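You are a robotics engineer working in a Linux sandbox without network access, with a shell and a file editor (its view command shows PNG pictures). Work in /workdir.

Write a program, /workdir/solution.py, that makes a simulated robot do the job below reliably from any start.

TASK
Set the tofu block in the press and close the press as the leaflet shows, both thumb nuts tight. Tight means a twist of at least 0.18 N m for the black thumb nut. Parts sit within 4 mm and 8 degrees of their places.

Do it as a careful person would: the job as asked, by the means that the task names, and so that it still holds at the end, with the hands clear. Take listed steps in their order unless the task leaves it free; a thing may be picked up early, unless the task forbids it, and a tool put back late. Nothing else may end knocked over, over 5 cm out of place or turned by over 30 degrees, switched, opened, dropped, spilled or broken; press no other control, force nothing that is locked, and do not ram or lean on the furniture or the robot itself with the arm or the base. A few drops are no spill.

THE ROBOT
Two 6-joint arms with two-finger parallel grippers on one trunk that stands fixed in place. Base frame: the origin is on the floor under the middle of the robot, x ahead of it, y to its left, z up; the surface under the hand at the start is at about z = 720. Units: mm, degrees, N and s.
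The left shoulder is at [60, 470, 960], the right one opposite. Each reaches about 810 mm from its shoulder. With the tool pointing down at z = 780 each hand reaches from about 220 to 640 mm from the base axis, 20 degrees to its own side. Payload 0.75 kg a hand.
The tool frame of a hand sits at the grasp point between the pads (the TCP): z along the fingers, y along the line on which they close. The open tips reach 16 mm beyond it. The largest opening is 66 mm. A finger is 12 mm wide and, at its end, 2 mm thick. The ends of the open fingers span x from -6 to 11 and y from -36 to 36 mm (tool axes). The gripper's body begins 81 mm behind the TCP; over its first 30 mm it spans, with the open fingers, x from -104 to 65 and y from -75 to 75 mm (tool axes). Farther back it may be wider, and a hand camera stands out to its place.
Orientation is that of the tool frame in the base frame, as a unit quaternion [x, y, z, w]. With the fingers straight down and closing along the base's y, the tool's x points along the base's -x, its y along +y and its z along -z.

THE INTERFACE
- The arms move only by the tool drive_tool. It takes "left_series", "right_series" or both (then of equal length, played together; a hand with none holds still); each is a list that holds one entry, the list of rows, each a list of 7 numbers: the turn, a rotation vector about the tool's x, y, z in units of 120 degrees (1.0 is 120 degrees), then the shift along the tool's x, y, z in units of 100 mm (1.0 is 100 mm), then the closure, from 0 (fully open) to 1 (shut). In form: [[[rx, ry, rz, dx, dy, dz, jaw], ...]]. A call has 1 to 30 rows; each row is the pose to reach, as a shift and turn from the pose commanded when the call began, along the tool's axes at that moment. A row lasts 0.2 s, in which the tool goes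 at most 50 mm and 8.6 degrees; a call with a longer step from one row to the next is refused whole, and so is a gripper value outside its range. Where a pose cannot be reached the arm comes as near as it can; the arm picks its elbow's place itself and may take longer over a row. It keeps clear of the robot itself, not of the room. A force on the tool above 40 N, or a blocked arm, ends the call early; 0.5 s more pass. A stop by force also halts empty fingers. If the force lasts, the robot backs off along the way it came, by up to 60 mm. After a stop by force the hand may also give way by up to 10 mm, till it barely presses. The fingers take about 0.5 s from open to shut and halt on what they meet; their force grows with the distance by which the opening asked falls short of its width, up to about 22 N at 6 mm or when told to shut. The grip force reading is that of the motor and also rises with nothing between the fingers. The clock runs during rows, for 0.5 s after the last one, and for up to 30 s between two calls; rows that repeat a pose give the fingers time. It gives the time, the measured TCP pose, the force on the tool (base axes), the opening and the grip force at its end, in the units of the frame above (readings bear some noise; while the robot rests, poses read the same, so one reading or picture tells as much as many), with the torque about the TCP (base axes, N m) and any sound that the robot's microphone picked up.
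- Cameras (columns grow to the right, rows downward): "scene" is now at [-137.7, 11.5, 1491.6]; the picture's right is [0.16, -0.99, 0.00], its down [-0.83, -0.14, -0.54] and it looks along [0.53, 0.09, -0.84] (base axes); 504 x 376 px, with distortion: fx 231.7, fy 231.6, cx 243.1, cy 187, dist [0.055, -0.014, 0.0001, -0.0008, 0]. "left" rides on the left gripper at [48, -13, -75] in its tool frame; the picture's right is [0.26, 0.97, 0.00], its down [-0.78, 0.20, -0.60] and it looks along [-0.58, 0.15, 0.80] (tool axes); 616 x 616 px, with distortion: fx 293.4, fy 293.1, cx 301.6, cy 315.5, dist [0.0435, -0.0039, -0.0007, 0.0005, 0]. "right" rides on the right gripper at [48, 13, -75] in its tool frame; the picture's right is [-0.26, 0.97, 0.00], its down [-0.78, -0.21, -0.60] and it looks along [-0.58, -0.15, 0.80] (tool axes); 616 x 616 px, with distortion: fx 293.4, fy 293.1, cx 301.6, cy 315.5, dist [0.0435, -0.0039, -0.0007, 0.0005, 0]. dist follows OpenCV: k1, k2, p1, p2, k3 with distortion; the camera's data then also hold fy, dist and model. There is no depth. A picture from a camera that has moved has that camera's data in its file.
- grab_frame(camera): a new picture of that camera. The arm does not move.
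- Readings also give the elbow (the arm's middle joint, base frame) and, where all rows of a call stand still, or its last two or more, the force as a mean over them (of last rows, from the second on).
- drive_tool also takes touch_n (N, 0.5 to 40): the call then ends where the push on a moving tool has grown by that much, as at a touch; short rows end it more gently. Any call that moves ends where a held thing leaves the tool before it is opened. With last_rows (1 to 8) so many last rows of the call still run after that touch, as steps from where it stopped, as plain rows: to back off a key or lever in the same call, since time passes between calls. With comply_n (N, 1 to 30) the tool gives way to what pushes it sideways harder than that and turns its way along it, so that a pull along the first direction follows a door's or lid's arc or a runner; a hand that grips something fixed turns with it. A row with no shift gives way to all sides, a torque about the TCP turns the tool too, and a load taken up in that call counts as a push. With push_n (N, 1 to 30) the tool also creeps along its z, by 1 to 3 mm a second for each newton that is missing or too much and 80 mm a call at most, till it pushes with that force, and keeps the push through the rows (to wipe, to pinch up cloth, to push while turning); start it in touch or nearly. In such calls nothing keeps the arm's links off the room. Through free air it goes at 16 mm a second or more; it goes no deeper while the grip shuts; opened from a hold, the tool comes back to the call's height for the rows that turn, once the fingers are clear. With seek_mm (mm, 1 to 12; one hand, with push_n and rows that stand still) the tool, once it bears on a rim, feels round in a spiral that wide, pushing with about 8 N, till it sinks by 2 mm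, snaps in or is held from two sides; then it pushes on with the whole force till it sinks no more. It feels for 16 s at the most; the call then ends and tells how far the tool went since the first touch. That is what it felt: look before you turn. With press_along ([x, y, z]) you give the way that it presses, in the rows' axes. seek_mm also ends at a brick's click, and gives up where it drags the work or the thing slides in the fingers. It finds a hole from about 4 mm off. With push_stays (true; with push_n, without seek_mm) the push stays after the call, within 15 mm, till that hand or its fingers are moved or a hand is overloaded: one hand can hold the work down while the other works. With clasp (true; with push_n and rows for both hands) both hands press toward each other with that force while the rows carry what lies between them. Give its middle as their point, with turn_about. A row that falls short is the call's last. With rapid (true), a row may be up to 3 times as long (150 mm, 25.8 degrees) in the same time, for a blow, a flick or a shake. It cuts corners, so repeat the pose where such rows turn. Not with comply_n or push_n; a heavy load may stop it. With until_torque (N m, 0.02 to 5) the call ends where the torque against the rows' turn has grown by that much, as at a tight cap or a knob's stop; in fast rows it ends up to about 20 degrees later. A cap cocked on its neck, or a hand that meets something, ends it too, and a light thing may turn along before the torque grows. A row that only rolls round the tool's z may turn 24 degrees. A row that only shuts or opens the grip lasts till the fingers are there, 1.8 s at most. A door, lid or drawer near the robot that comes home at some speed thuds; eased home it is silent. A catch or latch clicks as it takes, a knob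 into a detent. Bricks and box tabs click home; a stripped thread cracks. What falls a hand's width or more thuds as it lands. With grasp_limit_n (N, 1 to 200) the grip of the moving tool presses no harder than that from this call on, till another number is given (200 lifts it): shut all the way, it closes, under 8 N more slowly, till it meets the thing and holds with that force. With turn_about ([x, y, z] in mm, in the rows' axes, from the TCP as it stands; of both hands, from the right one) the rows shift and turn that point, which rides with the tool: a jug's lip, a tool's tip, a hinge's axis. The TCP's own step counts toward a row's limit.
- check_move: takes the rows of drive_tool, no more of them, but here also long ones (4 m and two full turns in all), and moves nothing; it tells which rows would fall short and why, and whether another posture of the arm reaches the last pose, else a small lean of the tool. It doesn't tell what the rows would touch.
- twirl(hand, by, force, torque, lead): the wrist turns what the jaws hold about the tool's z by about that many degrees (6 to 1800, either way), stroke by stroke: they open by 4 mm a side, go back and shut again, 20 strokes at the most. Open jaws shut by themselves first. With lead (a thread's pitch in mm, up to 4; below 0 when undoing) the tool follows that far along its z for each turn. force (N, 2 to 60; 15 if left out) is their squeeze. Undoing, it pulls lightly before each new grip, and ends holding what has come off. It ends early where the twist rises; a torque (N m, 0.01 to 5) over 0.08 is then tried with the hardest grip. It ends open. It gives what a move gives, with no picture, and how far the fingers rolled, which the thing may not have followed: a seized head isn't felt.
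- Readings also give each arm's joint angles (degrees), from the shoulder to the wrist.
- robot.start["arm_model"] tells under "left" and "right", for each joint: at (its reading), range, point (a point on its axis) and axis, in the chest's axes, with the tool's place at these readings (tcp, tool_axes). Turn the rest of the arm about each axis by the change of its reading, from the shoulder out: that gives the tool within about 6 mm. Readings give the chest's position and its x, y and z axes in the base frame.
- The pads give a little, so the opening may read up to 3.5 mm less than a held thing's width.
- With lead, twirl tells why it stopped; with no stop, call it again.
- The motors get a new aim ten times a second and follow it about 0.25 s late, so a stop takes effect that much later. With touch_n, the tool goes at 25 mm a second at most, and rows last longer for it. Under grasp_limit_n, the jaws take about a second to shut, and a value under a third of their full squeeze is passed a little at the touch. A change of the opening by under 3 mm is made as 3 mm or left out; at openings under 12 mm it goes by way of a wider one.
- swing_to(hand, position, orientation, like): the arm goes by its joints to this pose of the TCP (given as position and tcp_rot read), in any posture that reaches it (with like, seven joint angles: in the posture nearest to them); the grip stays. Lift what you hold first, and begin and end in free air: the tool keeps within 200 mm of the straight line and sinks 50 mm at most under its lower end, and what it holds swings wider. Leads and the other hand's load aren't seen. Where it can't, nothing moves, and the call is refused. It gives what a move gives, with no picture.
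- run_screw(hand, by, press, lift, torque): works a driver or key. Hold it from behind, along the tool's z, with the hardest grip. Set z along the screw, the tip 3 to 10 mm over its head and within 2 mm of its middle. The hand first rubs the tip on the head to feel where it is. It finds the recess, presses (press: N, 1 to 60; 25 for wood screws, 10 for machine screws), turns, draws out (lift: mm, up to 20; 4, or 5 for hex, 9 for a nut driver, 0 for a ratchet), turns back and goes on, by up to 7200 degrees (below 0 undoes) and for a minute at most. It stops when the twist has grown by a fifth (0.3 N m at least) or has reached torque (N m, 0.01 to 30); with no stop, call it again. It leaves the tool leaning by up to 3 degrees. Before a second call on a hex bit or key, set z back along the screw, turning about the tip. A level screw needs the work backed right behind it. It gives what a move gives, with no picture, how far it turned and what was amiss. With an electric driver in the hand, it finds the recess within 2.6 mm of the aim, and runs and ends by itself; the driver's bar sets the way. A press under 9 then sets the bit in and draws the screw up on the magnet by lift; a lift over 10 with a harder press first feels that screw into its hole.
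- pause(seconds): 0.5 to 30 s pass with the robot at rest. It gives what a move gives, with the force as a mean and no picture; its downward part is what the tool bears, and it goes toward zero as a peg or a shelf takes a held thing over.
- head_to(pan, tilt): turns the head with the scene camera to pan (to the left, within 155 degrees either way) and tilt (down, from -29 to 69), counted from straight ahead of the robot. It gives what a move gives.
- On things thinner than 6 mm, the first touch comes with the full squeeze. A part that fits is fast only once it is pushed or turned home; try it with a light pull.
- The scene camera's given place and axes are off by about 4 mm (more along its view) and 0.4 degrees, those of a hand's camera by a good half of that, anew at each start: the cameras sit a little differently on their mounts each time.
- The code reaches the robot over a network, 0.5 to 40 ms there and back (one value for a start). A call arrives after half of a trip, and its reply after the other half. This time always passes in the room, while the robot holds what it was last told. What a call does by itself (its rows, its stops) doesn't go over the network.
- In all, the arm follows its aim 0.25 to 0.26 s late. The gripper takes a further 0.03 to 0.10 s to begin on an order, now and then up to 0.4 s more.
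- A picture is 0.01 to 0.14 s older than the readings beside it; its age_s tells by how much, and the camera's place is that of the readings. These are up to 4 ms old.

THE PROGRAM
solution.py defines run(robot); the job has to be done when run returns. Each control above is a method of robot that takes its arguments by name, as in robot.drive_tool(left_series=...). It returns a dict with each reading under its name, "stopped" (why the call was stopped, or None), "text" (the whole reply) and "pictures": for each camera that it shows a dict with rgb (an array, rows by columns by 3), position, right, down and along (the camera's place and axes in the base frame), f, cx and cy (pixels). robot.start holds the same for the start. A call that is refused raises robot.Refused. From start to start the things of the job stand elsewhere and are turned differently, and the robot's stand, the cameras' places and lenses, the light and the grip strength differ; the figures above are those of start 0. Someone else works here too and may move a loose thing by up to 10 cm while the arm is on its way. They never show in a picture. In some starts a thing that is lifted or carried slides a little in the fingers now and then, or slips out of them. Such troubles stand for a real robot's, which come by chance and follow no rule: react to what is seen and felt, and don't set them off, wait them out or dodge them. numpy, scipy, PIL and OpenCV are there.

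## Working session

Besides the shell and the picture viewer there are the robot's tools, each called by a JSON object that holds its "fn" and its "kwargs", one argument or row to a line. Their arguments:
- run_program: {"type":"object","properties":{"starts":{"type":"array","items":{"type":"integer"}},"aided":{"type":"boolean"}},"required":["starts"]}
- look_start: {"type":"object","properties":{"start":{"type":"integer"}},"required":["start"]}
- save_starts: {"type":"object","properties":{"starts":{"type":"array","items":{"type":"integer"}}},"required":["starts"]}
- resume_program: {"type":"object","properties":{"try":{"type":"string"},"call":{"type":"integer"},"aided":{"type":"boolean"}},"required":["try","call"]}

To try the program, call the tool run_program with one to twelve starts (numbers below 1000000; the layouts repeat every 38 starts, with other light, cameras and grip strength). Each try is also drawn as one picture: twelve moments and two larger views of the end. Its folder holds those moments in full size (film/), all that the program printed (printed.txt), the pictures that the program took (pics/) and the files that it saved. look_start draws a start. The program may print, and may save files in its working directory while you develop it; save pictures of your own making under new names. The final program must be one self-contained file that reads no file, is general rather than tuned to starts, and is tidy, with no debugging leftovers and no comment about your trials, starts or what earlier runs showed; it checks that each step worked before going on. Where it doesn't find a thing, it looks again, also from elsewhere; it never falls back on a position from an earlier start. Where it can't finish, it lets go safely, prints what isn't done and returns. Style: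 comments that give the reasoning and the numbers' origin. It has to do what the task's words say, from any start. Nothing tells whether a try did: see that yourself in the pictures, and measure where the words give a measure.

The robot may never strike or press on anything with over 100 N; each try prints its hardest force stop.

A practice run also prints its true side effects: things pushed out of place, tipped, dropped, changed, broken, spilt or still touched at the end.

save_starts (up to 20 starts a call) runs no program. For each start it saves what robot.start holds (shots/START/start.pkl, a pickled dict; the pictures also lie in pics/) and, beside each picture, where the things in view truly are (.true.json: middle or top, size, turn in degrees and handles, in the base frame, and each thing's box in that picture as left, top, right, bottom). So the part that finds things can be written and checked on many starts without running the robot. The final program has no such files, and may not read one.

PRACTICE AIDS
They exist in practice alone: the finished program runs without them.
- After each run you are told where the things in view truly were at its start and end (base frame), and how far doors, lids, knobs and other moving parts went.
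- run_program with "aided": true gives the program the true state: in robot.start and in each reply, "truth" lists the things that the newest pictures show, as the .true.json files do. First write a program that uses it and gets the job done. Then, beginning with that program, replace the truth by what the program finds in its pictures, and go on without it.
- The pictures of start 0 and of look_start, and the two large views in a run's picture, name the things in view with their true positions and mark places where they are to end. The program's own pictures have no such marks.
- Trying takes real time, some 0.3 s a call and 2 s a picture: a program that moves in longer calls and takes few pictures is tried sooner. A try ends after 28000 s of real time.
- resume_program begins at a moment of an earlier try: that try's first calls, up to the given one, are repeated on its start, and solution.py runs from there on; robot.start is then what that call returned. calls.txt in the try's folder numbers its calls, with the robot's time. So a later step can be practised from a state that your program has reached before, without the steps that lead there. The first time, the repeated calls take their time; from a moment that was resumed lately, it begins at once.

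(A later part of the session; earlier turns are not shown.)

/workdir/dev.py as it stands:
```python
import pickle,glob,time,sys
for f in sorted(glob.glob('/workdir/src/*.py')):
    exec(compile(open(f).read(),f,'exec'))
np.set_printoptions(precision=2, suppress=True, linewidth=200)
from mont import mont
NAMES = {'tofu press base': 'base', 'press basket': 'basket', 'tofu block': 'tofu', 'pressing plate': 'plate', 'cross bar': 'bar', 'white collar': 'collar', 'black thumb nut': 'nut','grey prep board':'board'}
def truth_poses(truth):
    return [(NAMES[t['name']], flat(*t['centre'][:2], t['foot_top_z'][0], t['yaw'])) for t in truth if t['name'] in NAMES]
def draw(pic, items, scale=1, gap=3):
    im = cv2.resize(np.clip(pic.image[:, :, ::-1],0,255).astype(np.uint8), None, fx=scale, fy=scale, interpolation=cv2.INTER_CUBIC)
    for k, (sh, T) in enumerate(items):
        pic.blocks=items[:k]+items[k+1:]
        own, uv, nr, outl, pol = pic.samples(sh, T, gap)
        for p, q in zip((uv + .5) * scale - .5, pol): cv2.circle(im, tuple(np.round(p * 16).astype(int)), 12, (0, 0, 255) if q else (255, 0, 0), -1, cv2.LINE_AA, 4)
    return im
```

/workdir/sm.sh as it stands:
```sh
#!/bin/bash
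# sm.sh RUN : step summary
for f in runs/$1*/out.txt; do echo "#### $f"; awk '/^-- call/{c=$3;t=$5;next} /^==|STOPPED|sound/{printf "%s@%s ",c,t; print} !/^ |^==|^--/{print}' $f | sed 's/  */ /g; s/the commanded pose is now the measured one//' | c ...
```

{"fn": "run_program", "kwargs": {
  "starts": [5,11,1,4,8,10,23,37],
  "aided": true
}}

```text
start 5: the program ran to its end; ended at 694 s after 394 calls; force stops 0; side effects: none; picture: runs/031_start5/film.png
truly, at the start (base frame, mm): press basket middle [512.0, 295.0, 752.0], turned -89.0 degrees; tofu block middle [405.0, 289.0, 747.0], turned 87.0 degrees; pressing plate middle [621.0, 198.0, 743.0], turned -68.0 degrees; cross bar middle [537.0, -205.0, 745.0], turned -90.0 degrees; white collar middle [356.0, -197.0, 734.0], turned -151.0 degrees; white collar middle [389.0, 43.0, 734.0], turned 86.0 degrees; black thumb nut middle [353.0, -317.0, 740.0], turned 12.0 degrees; black thumb nut middle [488.0, -123.0, 740.0], turned -100.0 degrees; grey prep board middle [507.0, 20.0, 729.0], turned -90.0 degrees; tofu press base middle [587.0, 20.0, 782.0], turned -90.0 degrees
truly, at the end (base frame, mm): press basket middle [456.0, 38.0, 760.0], turned -90.0 degrees; tofu block middle [456.0, 37.0, 759.0], turned 90.0 degrees; pressing plate middle [456.0, 37.0, 791.0], turned -90.0 degrees; cross bar middle [457.0, 37.0, 811.0], turned -89.0 degrees; white collar middle [458.0, -38.0, 822.0], turned -171.0 degrees; white collar middle [456.0, 112.0, 822.0], turned 35.0 degrees; black thumb nut middle [414.0, -290.0, 740.0], turned 42.0 degrees; black thumb nut middle [488.0, -123.0, 740.0], turned -100.0 degrees; black sign middle [368.0, -565.0, 762.0], turned -90.0 degrees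; sign foot middle [367.0, -565.0, 731.0], turned -90.0 degrees; red pusher middle [442.0, 590.0, 763.0], turned -90.0 degrees; toothpick cup middle [367.0, -670.0, 755.0], turned 90.0 degrees; black wiper cage middle [462.0, 700.0, 750.0], turned -90.0 degrees; green napkin middle [571.0, -605.0, 738.0], its own corners [[643.0, -727.0, 721.0], [616.0, -637.0, 721.0], [510.0, -557.0, 722.0], [641.0, -621.0, 721.0]], 21% lying open
calls 394 pics 116 sim 694 real 1297 cpu 218 {'swing_to': 26, 'head_to': 1, 'grab_frame': 200, 'drive_tool': 765}

start 11: the program ran to its end; ended at 995 s after 518 calls; force stops 0; side effects: none; picture: runs/031_start11/film.png
truly, at the start (base frame, mm): press basket middle [487.0, 230.0, 752.0], turned -90.0 degrees; tofu block middle [576.0, 238.0, 747.0], turned -101.0 degrees; pressing plate middle [364.0, 194.0, 743.0], turned 108.0 degrees; cross bar middle [487.0, -205.0, 745.0], turned -90.0 degrees; white collar middle [287.0, -105.0, 731.0], turned -74.0 degrees; white collar middle [406.0, -195.0, 734.0], turned 57.0 degrees; black thumb nut middle [437.0, -27.0, 740.0], turned 71.0 degrees; black thumb nut middle [390.0, 43.0, 740.0], turned 103.0 degrees; grey prep board middle [457.0, 20.0, 729.0], turned -90.0 degrees; tofu press base middle [537.0, 20.0, 782.0], turned -90.0 degrees; red pusher middle [392.0, 590.0, 763.0], turned -90.0 degrees
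truly, at the end (base frame, mm): press basket middle [451.0, 28.0, 760.0], turned 85.0 degrees; tofu block middle [451.0, 26.0, 759.0], turned 85.0 degrees; pressing plate middle [451.0, 28.0, 791.0], turned 85.0 degrees; cross bar middle [450.0, 28.0, 811.0], turned 85.0 degrees; white collar middle [456.0, 104.0, 822.0], turned -10.0 degrees; white collar middle [444.0, -47.0, 822.0], turned 48.0 degrees; black thumb nut middle [445.0, -47.0, 839.0], turned 76.0 degrees; black thumb nut middle [457.0, 104.0, 838.0], turned -101.0 degrees; black sign middle [318.0, -565.0, 762.0], turned -90.0 degrees; sign foot middle [317.0, -565.0, 731.0], turned -90.0 degrees; red pusher middle [392.0, 590.0, 763.0], turned -90.0 degrees; toothpick cup middle [317.0, -670.0, 755.0], turned 90.0 degrees; black wiper cage middle [412.0, 700.0, 750.0], turned -90.0 degrees; green napkin middle [521.0, -605.0, 738.0], its own corners [[593.0, -727.0, 721.0], [566.0, -637.0, 721.0], [460.0, -557.0, 722.0], [591.0, -621.0, 721.0]], 21% lying open; cone strainer middle [547.0, 690.0, 756.0], turned -90.0 degrees
calls 518 pics 110 sim 995 real 2038 cpu 189 {'swing_to': 4, 'head_to': 1, 'grab_frame': 184, 'drive_tool': 1524, 'pause': 55}

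start 1: the program ran to its end; ended at 772 s after 318 calls; force stops 0; side effects: none; picture: runs/031_start1/film.png
truly, at the start (base frame, mm): press basket middle [459.0, 257.0, 752.0], turned -56.0 degrees; tofu block middle [293.0, 238.0, 747.0], turned -109.0 degrees; pressing plate middle [358.0, 57.0, 743.0], turned -71.0 degrees; cross bar middle [437.0, -205.0, 745.0], turned -90.0 degrees; white collar middle [251.0, -188.0, 734.0], turned -118.0 degrees; white collar middle [362.0, -65.0, 734.0], turned -70.0 degrees; black thumb nut middle [248.0, -290.0, 740.0], turned -14.0 degrees; black thumb nut middle [359.0, -286.0, 740.0], turned -53.0 degrees; grey prep board middle [407.0, 20.0, 729.0], turned -90.0 degrees; tofu press base middle [487.0, 20.0, 782.0], turned -90.0 degrees; black sign middle [268.0, -565.0, 762.0], turned -90.0 degrees; sign foot middle [267.0, -565.0, 731.0], turned -90.0 degrees; tofu press leaflet middle [721.0, -41.0, 853.0], turned -92.0 degrees
truly, at the end (base frame, mm): press basket middle [489.0, 178.0, 762.0], turned -70.0 degrees; tofu block middle [293.0, 238.0, 747.0], turned -109.0 degrees; pressing plate middle [334.0, -161.0, 743.0], turned 108.0 degrees; cross bar middle [437.0, -205.0, 745.0], turned -90.0 degrees; white collar middle [251.0, -188.0, 734.0], turned -118.0 degrees; white collar middle [362.0, -65.0, 734.0], turned -70.0 degrees; black thumb nut middle [248.0, -290.0, 740.0], turned -14.0 degrees; black thumb nut middle [359.0, -286.0, 740.0], turned -53.0 degrees; black sign middle [268.0, -565.0, 762.0], turned -90.0 degrees; red pusher middle [342.0, 590.0, 763.0], turned -90.0 degrees; sign foot middle [267.0, -565.0, 731.0], turned -90.0 degrees; toothpick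 cup middle [267.0, -670.0, 755.0], turned 90.0 degrees; green napkin middle [471.0, -605.0, 738.0], its own corners [[544.0, -727.0, 721.0], [516.0, -637.0, 721.0], [410.0, -557.0, 722.0], [541.0, -621.0, 721.0]], 21% lying open; black wiper cage middle [362.0, 700.0, 750.0], turned -90.0 degrees; cone strainer middle [497.0, 690.0, 756.0], turned -90.0 degrees
calls 318 pics 99 sim 772 real 1342 cpu 346 {'swing_to': 34, 'head_to': 1, 'grab_frame': 186, 'drive_tool': 668}

start 4: the program ran to its end; ended at 1033 s after 544 calls; force stops 0; side effects: none; picture: runs/031_start4/film.png
truly, at the start (base frame, mm): press basket middle [525.0, 265.0, 752.0], turned -14.0 degrees; tofu block middle [322.0, 280.0, 747.0], turned -90.0 degrees; pressing plate middle [298.0, 176.0, 743.0], turned 0.0 degrees; cross bar middle [437.0, -155.0, 745.0], turned -90.0 degrees; white collar middle [274.0, -69.0, 734.0], turned 21.0 degrees; white collar middle [382.0, 77.0, 734.0], turned 64.0 degrees; black thumb nut middle [380.0, -77.0, 740.0], turned 143.0 degrees; black thumb nut middle [537.0, -73.0, 740.0], turned -35.0 degrees; grey prep board middle [407.0, 70.0, 729.0], turned -90.0 degrees; tofu press base middle [487.0, 70.0, 782.0], turned -90.0 degrees; tofu press leaflet middle [722.0, -6.0, 853.0], turned -84.0 degrees
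truly, at the end (base frame, mm): press basket middle [427.0, 100.0, 760.0], turned -91.0 degrees; tofu block middle [426.0, 99.0, 759.0], turned 89.0 degrees; pressing plate middle [428.0, 100.0, 791.0], turned -91.0 degrees; cross bar middle [428.0, 101.0, 811.0], turned 89.0 degrees; white collar middle [426.0, 25.0, 822.0], turned -6.0 degrees; white collar middle [429.0, 177.0, 822.0], turned -151.0 degrees; black thumb nut middle [425.0, 25.0, 838.0], turned 89.0 degrees; black thumb nut middle [428.0, 177.0, 839.0], turned -19.0 degrees; black sign middle [268.0, -515.0, 762.0], turned -90.0 degrees; sign foot middle [267.0, -515.0, 731.0], turned -90.0 degrees; toothpick cup middle [267.0, -620.0, 755.0], turned 90.0 degrees; red pusher middle [342.0, 640.0, 763.0], turned -90.0 degrees; green napkin middle [471.0, -555.0, 738.0], its own corners [[544.0, -677.0, 721.0], [516.0, -587.0, 721.0], [410.0, -507.0, 722.0], [541.0, -571.0, 721.0]], 21% lying open; black wiper cage middle [362.0, 750.0, 750.0], turned -90.0 degrees; cone strainer middle [497.0, 740.0, 756.0], turned -90.0 degrees; tofu press base middle [426.0, 101.0, 782.0], turned -91.0 degrees
calls 544 pics 122 sim 1033 real 2168 cpu 205 {'swing_to': 6, 'head_to': 1, 'grab_frame': 209, 'drive_tool': 1612, 'pause': 52}

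start 8: the program ran to its end; ended at 2624 s after 1095 calls; force stops 0; side effects: none; picture: runs/031_start8/film.png
truly, at the start (base frame, mm): press basket middle [584.0, 305.0, 752.0], turned 59.0 degrees; tofu block middle [428.0, 157.0, 747.0], turned -132.0 degrees; pressing plate middle [465.0, -31.0, 743.0], turned 110.0 degrees; cross bar middle [537.0, -205.0, 745.0], turned -90.0 degrees; white collar middle [353.0, -44.0, 734.0], turned -134.0 degrees; white collar middle [398.0, -181.0, 734.0], turned -77.0 degrees; black thumb nut middle [363.0, -132.0, 740.0], turned -79.0 degrees; black thumb nut middle [618.0, -226.0, 740.0], turned 54.0 degrees; grey prep board middle [507.0, 20.0, 729.0], turned -90.0 degrees; tofu press base middle [587.0, 20.0, 782.0], turned -90.0 degrees
truly, at the end (base frame, mm): press basket middle [454.0, 35.0, 760.0], turned 91.0 degrees; tofu block middle [453.0, 35.0, 759.0], turned -89.0 degrees; pressing plate middle [454.0, 34.0, 791.0], turned -89.0 degrees; cross bar middle [454.0, 35.0, 811.0], turned -89.0 degrees; white collar middle [453.0, 111.0, 822.0], turned -29.0 degrees; white collar middle [456.0, -41.0, 822.0], turned -125.0 degrees; black thumb nut middle [453.0, 111.0, 838.0], turned 32.0 degrees; black thumb nut middle [455.0, -41.0, 838.0], turned -92.0 degrees; black sign middle [368.0, -565.0, 762.0], turned -90.0 degrees; sign foot middle [367.0, -565.0, 731.0], turned -90.0 degrees; red pusher middle [442.0, 590.0, 763.0], turned -90.0 degrees; toothpick cup middle [367.0, -670.0, 755.0], turned 90.0 degrees; black wiper cage middle [462.0, 700.0, 750.0], turned -90.0 degrees; green napkin middle [571.0, -605.0, 738.0], its own corners [[643.0, -727.0, 721.0],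 [616.0, -637.0, 721.0], [510.0, -557.0, 722.0], [641.0, -621.0, 721.0]], 21% lying open
calls 1095 pics 260 sim 2624 real 4572 cpu 1176 {'swing_to': 7, 'head_to': 1, 'grab_frame': 400, 'drive_tool': 2835, 'pause': 45}

start 10: the program ran to its end; ended at 1131 s after 601 calls; force stops 0; side effects: none; picture: runs/031_start10/film.png
truly, at the start (base frame, mm): press basket middle [548.0, 248.0, 752.0], turned -101.0 degrees; tofu block middle [349.0, 290.0, 747.0], turned -36.0 degrees; pressing plate middle [332.0, 108.0, 743.0], turned 47.0 degrees; cross bar middle [487.0, -205.0, 745.0], turned -90.0 degrees; white collar middle [404.0, -52.0, 734.0], turned 126.0 degrees; white collar middle [537.0, -127.0, 734.0], turned 17.0 degrees; black thumb nut middle [319.0, -84.0, 740.0], turned -4.0 degrees; black thumb nut middle [323.0, -194.0, 740.0], turned -120.0 degrees; grey prep board middle [457.0, 20.0, 729.0], turned -90.0 degrees; tofu press base middle [537.0, 20.0, 782.0], turned -90.0 degrees
truly, at the end (base frame, mm): press basket middle [450.0, 29.0, 760.0], turned 89.0 degrees; tofu block middle [450.0, 28.0, 759.0], turned -91.0 degrees; pressing plate middle [451.0, 28.0, 791.0], turned 89.0 degrees; cross bar middle [449.0, 29.0, 811.0], turned 89.0 degrees; white collar middle [447.0, -47.0, 822.0], turned -175.0 degrees; white collar middle [450.0, 104.0, 821.0], turned 142.0 degrees; black thumb nut middle [451.0, 104.0, 838.0], turned -131.0 degrees; black thumb nut middle [448.0, -48.0, 839.0], turned 92.0 degrees; black sign middle [318.0, -565.0, 762.0], turned -90.0 degrees; sign foot middle [317.0, -565.0, 731.0], turned -90.0 degrees; red pusher middle [392.0, 590.0, 763.0], turned -90.0 degrees; toothpick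 cup middle [317.0, -670.0, 755.0], turned 90.0 degrees; black wiper cage middle [412.0, 700.0, 750.0], turned -90.0 degrees; green napkin middle [521.0, -605.0, 738.0], its own corners [[593.0, -727.0, 721.0], [566.0, -637.0, 721.0], [460.0, -557.0, 722.0], [591.0, -621.0, 721.0]], 21% lying open; cone strainer middle [547.0, 690.0, 756.0], turned -90.0 degrees
calls 601 pics 133 sim 1131 real 2307 cpu 236 {'swing_to': 12, 'head_to': 1, 'grab_frame': 215, 'drive_tool': 1703, 'pause': 51}

start 23: the program ran to its end; ended at 1072 s after 555 calls; force stops 0; side effects: none; picture: runs/031_start23/film.png
truly, at the start (base frame, mm): press basket middle [494.0, 199.0, 752.0], turned -101.0 degrees; tofu block middle [364.0, 244.0, 747.0], turned 30.0 degrees; pressing plate middle [359.0, 68.0, 743.0], turned -17.0 degrees; cross bar middle [437.0, -205.0, 745.0], turned -90.0 degrees; white collar middle [268.0, 108.0, 734.0], turned -24.0 degrees; white collar middle [394.0, -48.0, 734.0], turned -117.0 degrees; black thumb nut middle [378.0, -126.0, 740.0], turned -120.0 degrees; black thumb nut middle [256.0, -2.0, 740.0], turned -48.0 degrees; grey prep board middle [407.0, 20.0, 729.0], turned -90.0 degrees; tofu press base middle [487.0, 20.0, 782.0], turned -90.0 degrees
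truly, at the end (base frame, mm): press basket middle [449.0, 28.0, 760.0], turned 90.0 degrees; tofu block middle [449.0, 28.0, 759.0], turned 90.0 degrees; pressing plate middle [448.0, 28.0, 791.0], turned -90.0 degrees; cross bar middle [448.0, 29.0, 811.0], turned -90.0 degrees; white collar middle [447.0, 104.0, 821.0], turned 7.0 degrees; white collar middle [447.0, -48.0, 822.0], turned 157.0 degrees; black thumb nut middle [448.0, -48.0, 839.0], turned -38.0 degrees; black thumb nut middle [448.0, 104.0, 838.0], turned -180.0 degrees; black sign middle [268.0, -565.0, 762.0], turned -90.0 degrees; red pusher middle [342.0, 590.0, 763.0], turned -90.0 degrees; sign foot middle [267.0, -565.0, 731.0], turned -90.0 degrees; toothpick cup middle [267.0, -670.0, 755.0], turned 90.0 degrees; green napkin middle [471.0, -605.0, 738.0], its own corners [[543.0, -727.0, 721.0], [516.0, -637.0, 721.0], [410.0, -557.0, 722.0], [541.0, -621.0, 721.0]], 21% lying open; black wiper cage middle [362.0, 700.0, 750.0], turned -90.0 degrees; cone strainer middle [497.0, 690.0, 756.0], turned -90.0 degrees
calls 555 pics 113 sim 1072 real 2183 cpu 198 {'swing_to': 7, 'head_to': 1, 'grab_frame': 191, 'drive_tool': 1650, 'pause': 53}

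start 37: the program ran to its end; ended at 1020 s after 544 calls; force stops 0; side effects: none; picture: runs/031_start37/film.png
truly, at the start (base frame, mm): press basket middle [475.0, 312.0, 752.0], turned 0.0 degrees; tofu block middle [296.0, 315.0, 747.0], turned 92.0 degrees; pressing plate middle [282.0, 92.0, 743.0], turned -78.0 degrees; cross bar middle [387.0, -155.0, 745.0], turned -90.0 degrees; white collar middle [327.0, -86.0, 734.0], turned 102.0 degrees; white collar middle [466.0, 207.0, 734.0], turned -162.0 degrees; black thumb nut middle [228.0, -31.0, 740.0], turned 87.0 degrees; black thumb nut middle [478.0, -74.0, 740.0], turned 33.0 degrees; tofu press base middle [437.0, 70.0, 782.0], turned -90.0 degrees; grey prep board middle [357.0, 70.0, 729.0], turned -90.0 degrees; tofu press leaflet middle [683.0, 116.0, 853.0], turned -84.0 degrees
truly, at the end (base frame, mm): press basket middle [412.0, 61.0, 760.0], turned 89.0 degrees; tofu block middle [413.0, 62.0, 759.0], turned 89.0 degrees; pressing plate middle [413.0, 61.0, 791.0], turned -91.0 degrees; cross bar middle [411.0, 61.0, 811.0], turned -92.0 degrees; white collar middle [409.0, -14.0, 822.0], turned -9.0 degrees; white collar middle [413.0, 138.0, 821.0], turned 35.0 degrees; black thumb nut middle [413.0, 138.0, 838.0], turned -17.0 degrees; black thumb nut middle [410.0, -14.0, 839.0], turned 50.0 degrees; black sign middle [218.0, -515.0, 762.0], turned -90.0 degrees; sign foot middle [217.0, -515.0, 731.0], turned -90.0 degrees; green napkin middle [421.0, -555.0, 738.0], its own corners [[494.0, -677.0, 721.0], [466.0, -587.0, 721.0], [360.0, -507.0, 722.0], [491.0, -571.0, 721.0]], 21% lying open; red pusher middle [292.0, 640.0, 763.0], turned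 -90.0 degrees; toothpick cup middle [217.0, -620.0, 755.0], turned 90.0 degrees; black wiper cage middle [312.0, 750.0, 750.0], turned -90.0 degrees; cone strainer middle [447.0, 740.0, 756.0], turned -90.0 degrees
calls 544 pics 117 sim 1020 real 2011 cpu 200 {'swing_to': 5, 'head_to': 1, 'grab_frame': 194, 'drive_tool': 1489, 'pause': 51}
```

```bash
cd /workdir; ./sm.sh 031 | cut -c1-130 | grep -v "== seated" | awk '/####/{n=0} {n++; if(n<48) print}'
```

```text
#### runs/031_start1/out.txt
27@52.7 == aside plate right 10 [ 334. -161. 729.]
47@91.2 == base left 36 [399. 67. 729.]
62@129.7 == install basket left 2 [-34. 32. 43. 180. -0. 0.]
62@129.7 [72] drive_tool STOPPED: stopped in row 7 (left hand): the held thing left the tool; 
62@129.7 == SETBACK the left arm was stopped in row 7 (left hand): the held thing left the tool; 
81@161.8 == search basket
81@161.8 == SETBACK the basket is nowhere to be seen
128@282.5 == search basket
128@282.5 == SETBACK the basket is nowhere to be seen
175@399.9 == search basket
175@399.9 == SETBACK the basket is nowhere to be seen
222@515.5 == search basket
222@515.5 == SETBACK the basket is nowhere to be seen
269@640.0 == search basket
269@640.0 == SETBACK the basket is nowhere to be seen
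the basket is not in its place; the tofu is not in its place; the plate is not in its place; the bar is not in its place; the coll
#### runs/031_start10/out.txt
27@55.4 == aside plate left 0 [431. 204. 729.]
47@90.2 == aside collar right 0 [ 408. -132. 729.]
68@133.0 == base left 36 [440. 33. 729.]
82@167.1 == install basket left 6 [-34. -32. 43. 180. -0. 0.]
82@167.1 [90] drive_tool STOPPED: stopped in row 5 (left hand): the held thing left the tool; 
82@167.1 == SETBACK the left arm was stopped in row 5 (left hand): the held thing left the tool; 
100@195.4 == install basket left 7 [ 34. -32. 43. 0. 180. 0.]
100@195.4 [111] drive_tool STOPPED: stopped in row 8 (left hand): the held thing left the tool; 
100@195.4 [111] sound ['heard: thud']
100@195.4 == SETBACK the left arm was stopped in row 8 (left hand): the held thing left the tool; 
120@225.1 == install basket left 7 [-34. 32. 43. 180. -0. 0.]
146@271.7 == install tofu left 25 [ -2. 0. 31. 180. -0. 0.]
167@311.6 == install plate left 13 [ 5. 0. 25. -0. -168. -0.]
187@346.8 == install bar right 18 [ 7. 0. 12. -0. -162. -0.]
212@394.8 == install collar right 22 [ 1. -2. 19. 110. 143. 0.]
233@426.3 == aside collar right 26 [337. -11. 728.]
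255@469.2 == install collar left 19 [ -1. 2. 19. 156. -90. 0.]
280@512.1 == install nut right 3 [ 0. 0. 22. 0. 180. 0.]
303@557.9 == aside nut right 0 [326. -24. 728.]
321@590.0 == install nut left 0 [ 0. 0. 22. 90. 156. 0.]
345@635.6 == screw -1 97.7 False right
402@739.2 == screw 1 98.4 True left
523@943.4 == screw -1 inf True right
564@1008.9 == EPILOGUE
564@1008.9 == screw 1 inf True left
564@1008.9 == epi 1 [0.06 0.1 0.15 0.17 0.26 0.33] -> [0.62]
564@1008.9 == screw -1 inf True right
564@1008.9 == epi -1 [0.24 0.28 0.32 0.26 0.29 0.33] -> [0.29 0.31 0.33 0.42]
The press is closed and both nuts are tight.
#### runs/031_start11/out.txt
27@57.4 == aside nut left 0 [333. 296. 729.]
47@95.2 == aside nut right 7 [ 337. -172. 729.]
70@147.5 == base left 36 [440. 30. 729.]
85@185.7 == install basket left 8 [-34. 32. 43. 180. -0. 0.]
105@223.4 == install tofu left 28 [ -2. 0. 31. 180. -0. 0.]
127@269.9 == install plate left 12 [ -0. 0. 26. -180. 0. 9.]
147@305.6 == install bar right 18 [ 7. 0. 12. -0. -162. -0.]
171@350.5 == install collar right 22 [ 2. 0. 19. 0. 180. 0.]
192@384.9 == install collar left 33 [ 8. 5. 16. 39. -146. 10.]
214@424.3 == install nut right 3 [ 0. 0. 22. 156. -90. 0.]
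237@464.4 == install nut left 0 [ 0. 0. 22. 0. 180. 0.]
259@501.1 == screw -1 97.7 False right
318@605.3 == screw 1 98.4 True left
443@814.2 == screw -1 inf True right
484@879.2 == EPILOGUE
484@879.2 == screw 1 inf True left
484@879.2 == epi 1 [0.15 0.17 0.26 0.26 0.32 0.37] -> [0.58]
484@879.2 == screw -1 inf True right
484@879.2 == epi -1 [0.21 0.29 0.24 0.29 0.29 0.35] -> [0.32 0.36]
The press is closed and both nuts are tight.
#### runs/031_start23/out.txt
28@58.9 == aside plate right 39 [ 303. -219. 729.]
51@106.3 == aside collar right 1 [ 315. -134. 729.]
71@152.1 == base left 36 [441. 31. 729.]
85@189.3 == install basket left 6 [-34. -32. 43. 180. -0. 0.]
105@228.1 == install tofu left 28 [ 2. 0. 31. 0. 180. 0.]
125@265.2 == install plate right 22 [ 7. 0. 24. -0. -162. -0.]
125@265.2 == SETBACK the plate is not as it was
138@287.0 == search plate
140@291.1 == install plate right 27 [ 7. 0. 24. -0. -162. -0.]
162@332.0 == install bar right 22 [-10. 0. 11. 174. -0. 47.]
184@368.7 == install collar right 22 [ 1. 2. 19. 90. -156. -0.]
205@403.0 == install collar left 19 [ -1. -1. 19. 166. 69. 0.]
228@441.7 == install nut right 3 [ 0. 0. 22. 156. -90. 0.]
252@488.6 == install nut left 0 [ 0. 0. 22. 90. 156. 0.]
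275@530.9 == screw -1 97.7 False right
335@639.2 == screw 1 98.7 True left
477@880.9 == screw -1 inf True right
518@948.9 == EPILOGUE
518@948.9 == screw 1 inf True left
518@948.9 == epi 1 [0.05 0.13 0.18 0.22 0.26 0.35] -> [0.65]
518@948.9 == screw -1 inf True right
518@948.9 == epi -1 [0.26 0.22 0.17 0.27 0.28 0.3 ] -> [0.3 0.3 0.33]
The press is closed and both nuts are tight.
#### runs/031_start37/out.txt
27@55.5 == base left 36 [411. 56. 729.]
41@83.2 == base left 36 [410. 56. 729.]
53@104.2 == base left 36 [401. 65. 729.]
65@125.8 == install basket left 8 [-34. -32. 43. 180. -0. 0.]
86@162.5 == install tofu left 25 [ -2. 0. 31. 180. -0. 0.]
106@203.0 == install plate left 1 [ -2. 0. 26. 180. -0. 0.]
125@235.8 == install bar right 19 [ -8. 0. 12. 176. -0. 37.]
149@279.7 == search bar
153@293.8 == install collar right 21 [ 0. 2. 19. 127. -127. -0.]
176@334.5 == install collar left 30 [ 0. 7. 18. 118. -118. 19.]
200@379.5 == aside nut right 8 [257. -25. 728.]
220@413.6 == install nut left 0 [ 0. 0. 22. 156. 90. 0.]
242@454.7 == aside nut right 18 [ 473. -156. 728.]
264@492.6 == install nut right 2 [ 0. 0. 22. 180. -0. 0.]
286@533.6 == screw -1 97.7 False right
343@626.4 == screw 1 98.6 True left
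469@839.7 == screw -1 inf True right
507@899.6 == EPILOGUE
507@899.6 == screw 1 inf True left
507@899.6 == epi 1 [0.04 0.06 0.06 0.25 0.11 0.48] -> [0.68]
507@899.6 == screw -1 inf True right
507@899.6 == epi -1 [0.21 0.26 0.25 0.28 0.29 0.29] -> [0.25 0.3 0.32 0.33 0.42]
The press is closed and both nuts are tight.
#### runs/031_start4/out.txt
27@55.2 == aside collar left 0 [402. 246. 729.]
47@88.2 == base left 36 [418. 98. 729.]
59@112.0 == install basket left 27 [ -29. 32. 43. -178. 0. 28.]
78@148.1 == install tofu left 22 [ -2. 0. 31. 180. -0. 0.]
78@148.1 == SETBACK the tofu is not as it was
87@166.4 == search tofu
89@169.3 == install tofu left 25 [ -2. 0. 31. 180. -0. 0.]
111@221.0 == install plate left 0 [ 2. 0. 26. 0. 180. 0.]
131@256.7 == install bar right 26 [ 10. 0. 11. -0. -150. -0.]
157@305.6 == install collar left 24 [ 2. 1. 19. 47. -174. -0.]
185@357.8 == install collar left 30 [ -5. 5. 18. 158. -66. 25.]
208@395.7 == aside nut right 17 [310. -4. 728.]
231@439.9 == install nut left 0 [ 0. 0. 22. 0. 180. 0.]
255@486.4 == aside nut right 2 [310. -27. 728.]
276@523.2 == install nut left 2 [ 0. 0. 22. 156. 90. 0.]
299@570.3 == screw 1 97.7 False left
354@669.6 == screw -1 98.6 True left
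473@865.5 == screw 1 inf True left
510@922.6 == EPILOGUE
510@922.6 == screw -1 inf True left
510@922.6 == epi -1 [0.15 0.18 0.25 0.29 0.32 0.37] -> [0.67]
510@922.6 == screw 1 inf True left
510@922.6 == epi 1 [0.21 0.23 0.25 0.22 0.31 0.34] -> [0.31 0.36]
The press is closed and both nuts are tight.
#### runs/031_start5/out.txt
27@48.2 == aside collar left 0 [356. 173. 729.]
47@81.2 == base left 52 [444. 33. 729.]
60@110.5 == install basket left 6 [-34. -32. 43. 180. -0. 0.]
60@110.5 == SETBACK the basket is not as it was
71@129.5 == install basket left 8 [-34. 32. 43. 180. -0. 0.]
71@129.5 == SETBACK the basket is not as it was
78@141.2 == install basket left 8 [ -32. 32. 43. -180. 0. 9.]
97@169.5 == install tofu left 27 [ -2. 0. 31. 180. -0. 0.]
117@207.6 == install plate left 20 [ 5. 0. 25. -0. -168. -0.]
138@247.5 == install plate left 11 [ -2. 0. 26. 180. -0. 0.]
158@285.8 == install plate left 12 [ 4. 0. 25. -0. -174. -0.]
158@285.8 [167] drive_tool STOPPED: stopped in row 5 (left hand): the held thing left the tool; 
158@285.8 == SETBACK the left arm was stopped in row 5 (left hand): the held thing left the tool; 
177@317.2 == install plate left 14 [ -2. 0. 26. 180. -0. 0.]
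199@357.0 == base left 42 [445. 26. 729.]
211@392.6 == search nut
215@404.9 == install plate left 14 [ -0. 0. 26. -180. 0. 9.]
239@447.4 == install bar right 18 [ -8. 0. 12. 176. -0. 37.]
261@483.9 == install collar right 23 [ 2. 0. 19. 0. 180. 0.]
282@518.5 == install collar left 19 [ 1. -2. 19. 90. 156. 0.]
305@558.8 == install nut right 4 [ 0. 0. 22. 0. 180. 0.]
305@558.8 [317] drive_tool STOPPED: stopped in row 7 (right hand): the held thing left the tool; 
305@558.8 == SETBACK the right arm was stopped in row 7 (right hand): the held thing left the tool; 
327@593.0 == install nut right 4 [ 0. 0. 22. 0. 180. 0.]
327@593.0 == SETBACK the nut is not as it was
338@608.6 == search nut
340@610.3 == install nut right 4 [ 0. 0. 22. 90. -156. -0.]
340@610.3 == SETBACK the nut is not as it was
351@627.1 == search nut
353@630.6 == install nut right 9 [ 0. 0. 22. 90. 156. 0.]
353@630.6 == SETBACK the nut is not as it was
364@644.6 == search nut
366@647.3 == install nut right 10 [ 0. 0. 22. 156. 90. 0.]
366@647.3 == SETBACK the nut is not as it was
377@663.7 == search nut
379@668.2 == install nut right 12 [ 0. 0. 22. 156. -90. 0.]
379@668.2 == SETBACK the nut is not as it was
the nut is not in its place; the nut is not in its place; a nut is not tight; a nut is not tight
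#### runs/031_start8/out.txt
28@57.2 == aside plate left 19 [399. 297. 729.]
50@95.2 == aside tofu left 0 [493. 214. 729.]
69@131.3 == base left 52 [441. 34. 729.]
83@158.4 == install basket left 6 [ 34. 32. 43. 0. 180. 0.]
108@203.1 == install tofu left 27 [ 2. 0. 31. 0. 180. 0.]
128@243.0 == install plate left 3 [ 2. 0. 26. 0. 180. 0.]
148@281.0 == install bar right 20 [-19. 0. 12. 178. -0. 28.]
148@281.0 [159] drive_tool STOPPED: stopped in row 4 (right hand): the held thing left the tool; 
148@281.0 == SETBACK the right arm was stopped in row 4 (right hand): the held thing left the tool; 
168@312.1 == install bar right 22 [-10. 0. 11. 174. -0. 47.]
189@343.9 == install collar right 23 [ 2. 1. 19. 47. -174. -0.]
212@383.0 == base left 43 [444. 29. 729.]
227@422.2 == install collar left 26 [ -4. 0. 19. 180. -0. 9.]
249@458.7 == aside nut right 25 [448. 60. 816.]
273@507.2 == search nut
279@524.7 == base left 44 [445. 30. 728.]
292@565.7 == base left 43 [445. 30. 728.]
   (x2 more)
328@665.8 == base left 42 [445. 30. 728.]
   (x1 more)
352@747.0 == base left 42 [445. 31. 728.]
   (x23 more)
643@1588.2 == base left 43 [445. 31. 728.]
   (x10 more)
775@1990.3 == base left 43 [444. 31. 728.]
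787@2028.5 == install nut left 8 [ 0. 0. 22. 156. -90. 0.]
808@2069.4 == aside nut right 16 [ 462. -224. 728.]
830@2109.3 == install nut right 4 [ 0. 0. 22. 156. -90. 0.]
853@2151.7 == screw -1 97.7 False right
916@2259.6 == screw 1 98.6 True left
1029@2453.1 == screw -1 inf True right
1059@2502.5 == EPILOGUE
1059@2502.5 == screw 1 inf True left
1059@2502.5 == epi 1 [0.11 0.16 0.17 0.24 0.3 0.37] -> [0.62]
1059@2502.5 == screw -1 inf True right
1059@2502.5 == epi -1 [0.21 0.22 0.26 0.24 0.27 0.33] -> [0.35]
The press is closed and both nuts are tight.
```

```bash
cd /workdir; awk '/^-- call 69 /,/^-- call 83 /' runs/031_start8/out.txt | cut -c1-190; awk '/^-- call 273 /,/^-- call 30[0-9] /' runs/031_start8/out.txt | cut -c1-190; awk '$1>=279 && $1<=292' runs/031_start8/trace.txt | cut -c1-170;  awk '$1>=69 && $1<=83' runs/031_start8/trace.txt | cut -c1-170
```

```text
-- call 69 t 131.3
== base left 52 [441.  34. 729.]
  pic23 [72] l z829 base0.92 boar0.50! bar0.99 nut0.94
  pic24 [75] l z772 base0.97 boar0.22! bar1.00 nut0.90
   sink [0.82 0.57] 1.3
   gripped 6.8 11.3
  pic25 [83] l z810 base0.96 boar0.77 bar0.90 nut0.88 coll0.97 coll0.85
-- call 83 t 158.4
-- call 273 t 507.2
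== search nut
  pic88 [277] l z914 base0.98 boar0.85 bar0.84 plat0.70 bask0.95 nut0.69! nut0.95 coll0.97
  pic89 [279] l z914 base0.97 boar0.75 bar0.85 plat0.63 bask0.94 nut0.80 coll0.98 coll0.98
-- call 279 t 524.7
== base left 44 [445.  30. 728.]
  pic90 [282] l z830 base0.98 boar0.66 bar0.98 plat0.72 bask0.96 nut0.85 nut0.87 coll0.86 coll0.93
  pic91 [285] l z772 base0.99 boar0.78 bar0.90 plat0.85 bask1.00 nut0.74
   sink [1.02 0.69] 2.1
   gripped 6.5 25.4
  pic92 [292] l z810 base0.98 boar0.78 bar0.97 plat0.73 bask0.96 nut0.85 nut0.93 coll0.92
-- call 292 t 565.7
== base left 43 [445.  30. 728.]
  pic93 [294] l z829 base0.98 boar0.72 bar0.99 plat0.71 bask0.96 nut0.84 nut0.95 coll0.98 coll0.96
  pic94 [297] l z772 base0.99 boar0.78 bar0.95 plat0.90 bask1.00 nut0.76
   sink [0.35 0.24] 0.9
   gripped 6.5 23.9
  pic95 [304] l z810 base0.99 boar0.78 bar0.97 plat0.76 bask0.98 nut0.83 nut0.92 coll0.89
-- call 304 t 599.2
280 546.1 real 16.2 left rows 20 [382.4, 31.4, 905.9] F [2.7, -3.9, -0.7] M [-0.06, -0.03, -0.02] open 65.7 grip 0.1 pics 0
281 548.9 real 2.4 left rows 11 [360.0, 21.8, 831.6] F [0.0, -0.6, 1.1] M [0.06, 0.02, 0.03] open 65.7 grip 0.0 pics 0
283 551.9 real 2.3 left rows 2 [359.7, 22.4, 830.1] F [0.7, -1.7, 0.9] M [0.05, 0.06, 0.02] open 25.8 grip 0.0 pics 0
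284 553.8 real 1.8 left rows 7 [379.1, 27.3, 773.5] F [-1.6, 4.0, 1.6] M [0.07, 0.05, 0.04] open 25.8 grip 0.1 pics 0
286 557.6 real 3.0 left rows 6 [384.4, 29.5, 754.6] F [-1.7, 3.0, 2.1] M [0.08, 0.07, 0.01] open 25.8 grip 0.0 pics 0
287 559.8 real 3.0 left rows 2 [386.0, 29.1, 755.2] F [-3.7, 4.6, 5.8] M [0.0, 0.14, -0.08] open 6.5 grip 25.4 pics 0
288 560.9 real 2.5 left rows 3 [386.1, 28.7, 755.1] F [-4.4, 15.3, 8.6] M [-0.06, 0.28, -0.16] open 6.5 grip 25.1 pics 0
289 562.8 real 3.6 left rows 2 [385.9, 28.8, 754.4] F [1.6, -2.0, -0.9] M [0.04, 0.02, 0.03] open 26.2 grip 0.1 pics 0
290 564.6 real 1.7 left rows 6 [367.2, 22.8, 811.5] F [2.3, -3.5, -1.3] M [-0.05, -0.05, -0.05] open 26.2 grip 0.1 pics 0
291 565.7 real 1.0 left rows 2 [366.4, 22.7, 811.4] F [1.5, -3.1, -1.2] M [-0.07, -0.02, -0.01] open 66.1 grip 0.1 pics 0
70 138.5 real 6.3 left rows 20 [500.4, 37.4, 899.6] F [-4.6, 5.7, -0.7] M [0.08, 0.05, 0.06] open 65.7 grip 0.1 pics 0
71 139.8 real 1.9 left rows 4 [500.0, 26.3, 829.8] F [1.6, -0.7, 1.3] M [0.02, 0.03, 0.01] open 65.7 grip 0.1 pics 0
73 141.8 real 1.7 left rows 2 [497.8, 27.1, 824.7] F [-4.7, 5.2, 0.9] M [-0.04, -0.04, 0.0] open 25.8 grip 0.0 pics 0
74 143.5 real 1.7 left rows 6 [517.3, 21.2, 772.7] F [-5.5, 5.4, 1.0] M [0.1, 0.03, 0.04] open 25.8 grip 0.0 pics 0
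76 146.3 real 2.5 left rows 6 [524.1, 18.3, 754.8] F [-6.5, 6.0, 1.3] M [-0.02, -0.02, 0.01] open 25.8 grip 0.0 pics 0
77 148.4 real 3.6 left rows 2 [525.4, 17.9, 755.0] F [0.3, -1.4, 5.7] M [0.04, 0.21, 0.11] open 6.8 grip 11.3 pics 0
78 152.9 real 10.8 left rows 20 [413.6, 30.9, 756.1] F [5.9, -4.8, -1.5] M [0.08, 0.07, -0.03] open 6.8 grip 10.3 pics 0
79 154.7 real 4.0 left rows 6 [385.4, 34.0, 756.2] F [6.7, -4.5, -1.4] M [0.09, 0.06, 0.02] open 6.5 grip 9.6 pics 0
80 155.8 real 1.9 left rows 2 [379.6, 32.3, 754.3] F [1.7, -5.2, -2.1] M [0.1, -0.03, -0.01] open 25.5 grip 0.0 pics 0
81 157.3 real 1.7 left rows 5 [362.6, 39.2, 811.5] F [1.8, -4.3, -1.6] M [-0.06, 0.0, -0.03] open 25.5 grip 0.1 pics 0
82 158.4 real 1.1 left rows 2 [361.4, 38.7, 811.5] F [2.0, -4.3, -0.8] M [0.0, -0.05, -0.04] open 65.4 grip 0.0 pics 0
```

```bash
cd /workdir; awk '/^-- call 117 /,/^-- call 239 /' runs/031_start5/out.txt | cut -c1-220; awk '/^-- call 305 /,/^-- call 353 /' runs/031_start5/out.txt | cut -c1-190
```

```text
-- call 117 t 207.6
== seated tofu [-0.3  0.9 -0.9  0.4  0.3 -0. ]
-- call 117 t 207.6
== install plate left 20 [   5.    0.   25.   -0. -168.   -0.]
  pic36 [121] l z839 base0.99 boar0.86 plat0.96 coll0.88
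  pic37 [124] l z781 base1.00 boar0.93 plat0.98
   sink [1.12 1.22] 1.8
   gripped 15.0 26.9
  pic38 [128] l z782 base1.00 boar0.98 plat0.99 | held [   5.3    0.2   26.1   -0.1 -167.5    1.2] rel [ 159.9 -166.3   26.4   21.1    1. ] true [ 159.1 -165.8   27.    21. ]
  pic39 [130] l z841 base0.88 boar0.66 plat0.91 | held [   4.9    0.3   25.6    0.  -168.     1.5] rel [-0.9  0.2 86.1 -0.6  1.2] true [-1.  1. 85. -1.]
  pic40 [132] l z818 base0.88 boar0.66 plat0.99 | held [   4.8    0.4   26.1    0.  -168.3    1.5] rel [ 0.9 -0.4 62.  -0.2  0.7] true [ 1. -0. 62.  0.]
   sink [0.46 1.4 ] 1.9
  pic41 [134] l z802 base0.87 boar0.62 plat0.70 bask1.00 | held [   4.7    0.4   24.5   -0.  -168.6    1.5] rel [-0.3 -0.4 48.4 -0.3  0.7] true [-1.  0. 47.  0.]
  pic42 [138] l z856 base0.97 boar0.53! plat0.69! tofu0.18! bask0.93 coll0.87
-- call 138 t 247.5
== install plate left 11 [ -2.   0.  26. 180.  -0.   0.]
  pic43 [141] l z893 base0.92 boar0.97 bar0.98 plat0.34! bask0.99 nut0.93 nut0.90 coll0.89
  pic44 [144] l z837 base0.88 boar0.83 bar0.98 plat0.59! bask0.99 nut0.82
   sink [ 1.27 -0.73] 0.6
   gripped 15.0 27.0
  pic45 [148] l z834 base0.91 boar0.88 bar0.99 plat0.66 bask0.99 nut0.83 | held [   0.2    0.4   26.3 -179.3   -0.7    2.4] rel [ 0.9 -0.6 78.3 -0.7  1.4] true [ 0.  0. 77. -1.]
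  pic46 [150] l z838 base0.90 boar0.88 bar0.99 plat0.90 bask1.00 nut0.80 | held [   1.4    0.3   27.4 -179.2   -0.4    2.2] rel [-0.9 -0.1 80.8 -0.3  0.2] true [ 0.  1. 80. -1.]
  pic47 [152] l z817 base0.93 boar0.81 bar0.99 plat0.76 bask0.99 nut0.76 | held [   1.     0.    28.5 -179.2   -0.3    0.6] rel [-0.1  0.6 59.1 -0.2  0.8] true [ 1.  1. 59.  0.]
   sink [0.67 0.77] 0.9
  pic48 [154] l z804 base0.95 boar0.86 bar1.00 plat0.87 bask0.94 nut0.66 | held [   0.5   -0.2   28.  -179.3    0.     1.1] rel [ 1.6  0.8 46.8 -0.3  0.4] true [ 1.  1. 47. -1.]
  pic49 [158] l z865 base0.91 boar0.93 bar0.96 plat0.68! tofu0.28! bask0.92 nut0.91 nut0.82 coll0.96
-- call 158 t 285.8
== install plate left 12 [   4.    0.   25.   -0. -174.   -0.]
  pic50 [161] l z887 base0.99 boar0.53! plat0.81 bask0.99 coll0.97
  pic51 [164] l z834 base0.90 boar0.61! plat0.82 bask0.99
   sink [0.62 0.43] 0.2
   gripped 15.0 27.1
   [167] drive_tool STOPPED: stopped in row 5 (left hand): the held thing left the tool; the commanded pose is now the measured one
== SETBACK the left arm was stopped in row 5 (left hand): the held thing left the tool; the commanded pose is now the measured one
  pic52 [172] l z897 base0.99 boar0.57! plat0.65! tofu0.17! bask0.95 coll0.95
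-- call 177 t 317.2
== install plate left 14 [ -2.   0.  26. 180.  -0.   0.]
  pic53 [180] l z894 base0.93 boar0.96 bar0.96 plat0.67 bask1.00 nut0.85 nut0.87 coll0.93
  pic54 [183] l z835 base0.87 boar0.78 bar0.98 plat0.38! bask0.99 nut0.85
   sink [ 0.76 -0.57] 1.8
   gripped 15.0 26.6
  pic55 [187] l z832 base0.90 boar0.82 bar1.00 plat0.83 bask1.00 nut0.85 | held [  -3.4   -0.3   27.5 -179.2   -0.    -2.1] rel [ 3.6  0.9 75.  -0.5  1.5] true [ 1.  1. 75. -1.]
  pic56 [189] l z841 base0.87 boar0.91 bar1.00 plat0.79 nut0.86 | held [  -3.7   -0.3   27.1 -179.    -0.1   -1.6] rel [ 2.5  0.6 84.3 -0.5  0.5] true [-1.  1. 82. -1.]
  pic57 [191] l z818 base0.92 boar0.83 bar1.00 plat0.97 bask0.99 nut0.80 | held [  -0.1   -0.3   28.7 -179.5   -0.1   -0.4] rel [-2.7  1.  59.4 -0.6  1. ] true [-3.   1.1 59.  -1. ]
  pic58 [193] l z820 base0.91 boar0.82 bar0.99 plat0.96 bask0.99 nut0.81 | held [  -0.1   -0.3   28.9 -179.6   -0.2    0. ] rel [ 1.  -0.1 61.3 -0.6  0.6] true [ 1. -0. 62. -1.]
   sink [0.95 0.6 ] 1.8
  pic59 [195] l z805 base0.95 boar0.85 bar1.00 plat0.70 bask0.97 nut0.69 | held [  -0.5   -0.3   28.3 -179.4   -0.2    2.7] rel [ 1.3 -0.1 46.9 -0.6  1.5] true [ 0.  0. 47. -1.]
  pic60 [199] l z864 base0.92 boar0.81 bar0.88 plat0.69! tofu0.66 bask0.44! nut0.88 nut0.64 coll0.88
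-- call 199 t 357.0
== base left 42 [445.  26. 729.]
  pic61 [201] l z831 base0.97 boar0.85 bar0.94 plat0.50! bask0.99 nut0.78 nut0.64 coll0.91
  pic62 [204] l z773 base0.99 boar0.71 bar0.89 plat0.54! bask0.98 nut1.00 nut0.93 coll1.00
   sink [0.67 0.84] 1.4
   gripped 6.6 23.5
  pic63 [211] l z809 base0.90 boar0.88 bar0.98 plat0.47! bask0.99 nut0.86 nut0.61! coll0.89
-- call 211 t 392.6
== search nut
  pic64 [215] r z915 base0.99 boar0.89 bar1.00 plat0.69 bask0.92 nut0.87
-- call 215 t 404.9
== install plate left 14 [  -0.    0.   26. -180.    0.    9.]
  pic65 [218] l z888 base0.93 boar0.97 bar0.96 plat0.79 bask0.99 nut0.88 nut0.82 coll0.97
  pic66 [221] l z833 base0.90 boar0.72 bar0.99 plat0.57! bask1.00 nut0.82
   sink [0.68 0.67] 1.8
   gripped 15.0 27.2
  pic67 [225] l z834 base0.93 boar0.81 bar0.99 plat0.86 tofu0.55! bask0.91 nut0.83 | held [   0.3   -0.4   27.1 -177.4    0.5   12.2] rel [ 1.3  1.2 77.8 -0.3  2.1] true [ 1.  2. 77. -1.]
  pic68 [227] l z841 base0.96 boar0.86 bar0.99 plat0.82 tofu0.85! bask0.97 nut0.70 | held [   0.2   -0.4   26.7 -177.3    0.5   11.9] rel [ 0.6  1.2 84.5 -0.6  0.1] true [ 1.  1. 82. -1.]
  pic69 [229] l z816 base0.94 boar0.76 bar0.99 plat0.89 bask0.96 nut0.74 | held [   0.    -0.7   28.6 -177.5    0.7   10.5] rel [ 0.8  0.7 58.4 -0.5  0.9] true [ 1. -0. 58. -1.]
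   sink [0.59 1.09] 2.8
  pic70 [231] l z805 base0.95 boar0.74 bar1.00 plat0.82 bask0.97 nut0.76 | held [   0.2   -0.5   26.8 -178.5    1.2   14.4] rel [ 1.8  0.9 48.5 -0.4  3. ] true [ 1. -0. 46. -1.]
  pic71 [233] l z816 base0.97 boar0.76 bar1.00 plat0.98 tofu0.87! bask0.99 nut0.73 | held [   0.2   -0.3   29.  -178.9    0.4   11. ] rel [-1.4  0.3 57.8 -1.   2. ] true [-1.  0. 57. -1.]
   sink [0.77 0.44] 2.7
  pic72 [235] l z804 base0.96 boar0.78 bar1.00 plat0.87 bask0.97 nut0.75 | held [  -0.1   -0.3   28.5 -179.     0.4    9.8] rel [ 0.1  1.  46.4 -0.7  0.5] true [ 0.  1. 46. -1.]
  pic73 [239] l z864 base0.91 boar0.90 bar0.96 plat0.92 bask0.98 nut0.91 nut0.82 coll0.89
-- call 239 t 447.4
-- call 305 t 558.8
== seated collar [  -0.7   -0.     0.1    0.1   -0.1 -134.9]
-- call 305 t 558.8
== install nut right 4 [  0.   0.  22.   0. 180.   0.]
  pic98 [309] r z837 boar0.91 nut0.83
  pic99 [312] r z777 boar0.93 nut0.86
   sink [0.83 1.16] 2.0
   gripped 30.5 26.9
  pic100 [316] r z781 boar0.97 nut0.85 | held [  0.4   0.4  22.3  -1.  179.5  -2.9] rel [-351.4  107.8   28.8  -79.     2.1] true [-351.1  110.1   29.   -79. ]
   [317] drive_tool STOPPED: stopped in row 7 (right hand): the held thing left the tool; the commanded pose is now the measured one
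== SETBACK the right arm was stopped in row 7 (right hand): the held thing left the tool; the commanded pose is now the measured one
  pic101 [324] r z887 base1.00 boar0.62! nut0.89
-- call 327 t 593.0
== install nut right 4 [  0.   0.  22.   0. 180.   0.]
  pic102 [329] r z840 boar0.82 nut0.68 nut0.97
  pic103 [332] r z779 boar0.79 nut0.48! nut0.86
== SETBACK the nut is not as it was
-- call 338 t 608.6
== search nut
  pic104 [340] r z913 base1.00 boar0.74 nut0.71!
-- call 340 t 610.3
== install nut right 4 [   0.    0.   22.   90. -156.   -0.]
  pic105 [342] r z838 base0.95 boar0.53! bar0.96 plat0.74 bask0.82 nut0.71 nut0.94 coll0.95 coll0.97
  pic106 [345] r z779 base0.99 boar0.60! bar0.87 plat0.73 bask0.93 nut0.52! nut0.72
== SETBACK the nut is not as it was
-- call 351 t 627.1
== search nut
  pic107 [353] r z914 base0.93 boar0.75 nut0.86
-- call 353 t 630.6
```

```bash
cd /workdir; cat show.py; python3 show.py 031_start5 3 0.9 "[41,42,43,44,49,60]" 0
```

```text
"""show.py RUN cols scale idx [overlay=1] [crop]"""
from dev import *
log=pickle.load(open(glob.glob('runs/'+sys.argv[1]+'*/log.pkl')[0],'rb'))
shapes={k:v[0]() for k,v in KINDS.items()}
ims=[]; sc=float(sys.argv[3]); ov=int(sys.argv[5]) if len(sys.argv)>5 else 1
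for i in eval(sys.argv[4]):
    l=log[i]; d=dict(l['pic'],rgb=cv2.imdecode(l['pic']['rgb'],1)); pic=Picture(d)
    im=cv2.resize(np.clip(pic.image[:, :, ::-1],0,255).astype(np.uint8), None, fx=sc, fy=sc, interpolation=cv2.INTER_CUBIC if sc>1 else cv2.INTER_AREA)
    items=[(shapes[k],T) for k,T in l['poses'] if k!='board']+[(fingers_shape(l['opening']),l['tool'])]
    for k,(sh,T) in enumerate((items+[(shapes[k],T) for k,T in l['poses'] if k=='board'])*ov):
        pic.blocks=items[:k]+items[k+1:]
        own,uv,nr,outl,pol=pic.samples(sh,T,5/sc**.5)
        for p,q in zip((uv+.5)*sc-.5,pol): cv2.circle(im,tuple(np.round(p*16).astype(int)),10,(0,0,255) if q else (255,0,0),-1,cv2.LINE_AA,4)
    im=cv2.rotate(im,cv2.ROTATE_180)
    if len(sys.argv)>6: x0,y0,x1,y1=[int(sc*int(a)) for a in sys.argv[6].split(',')]; im=im[y0:y1,x0:x1].copy()
    cv2.putText(im,str(i),(5,25),0,0.9,(0,255,255),2); ims.append(im)
mont(ims,'v/a.png',int(sys.argv[2]),1)
```

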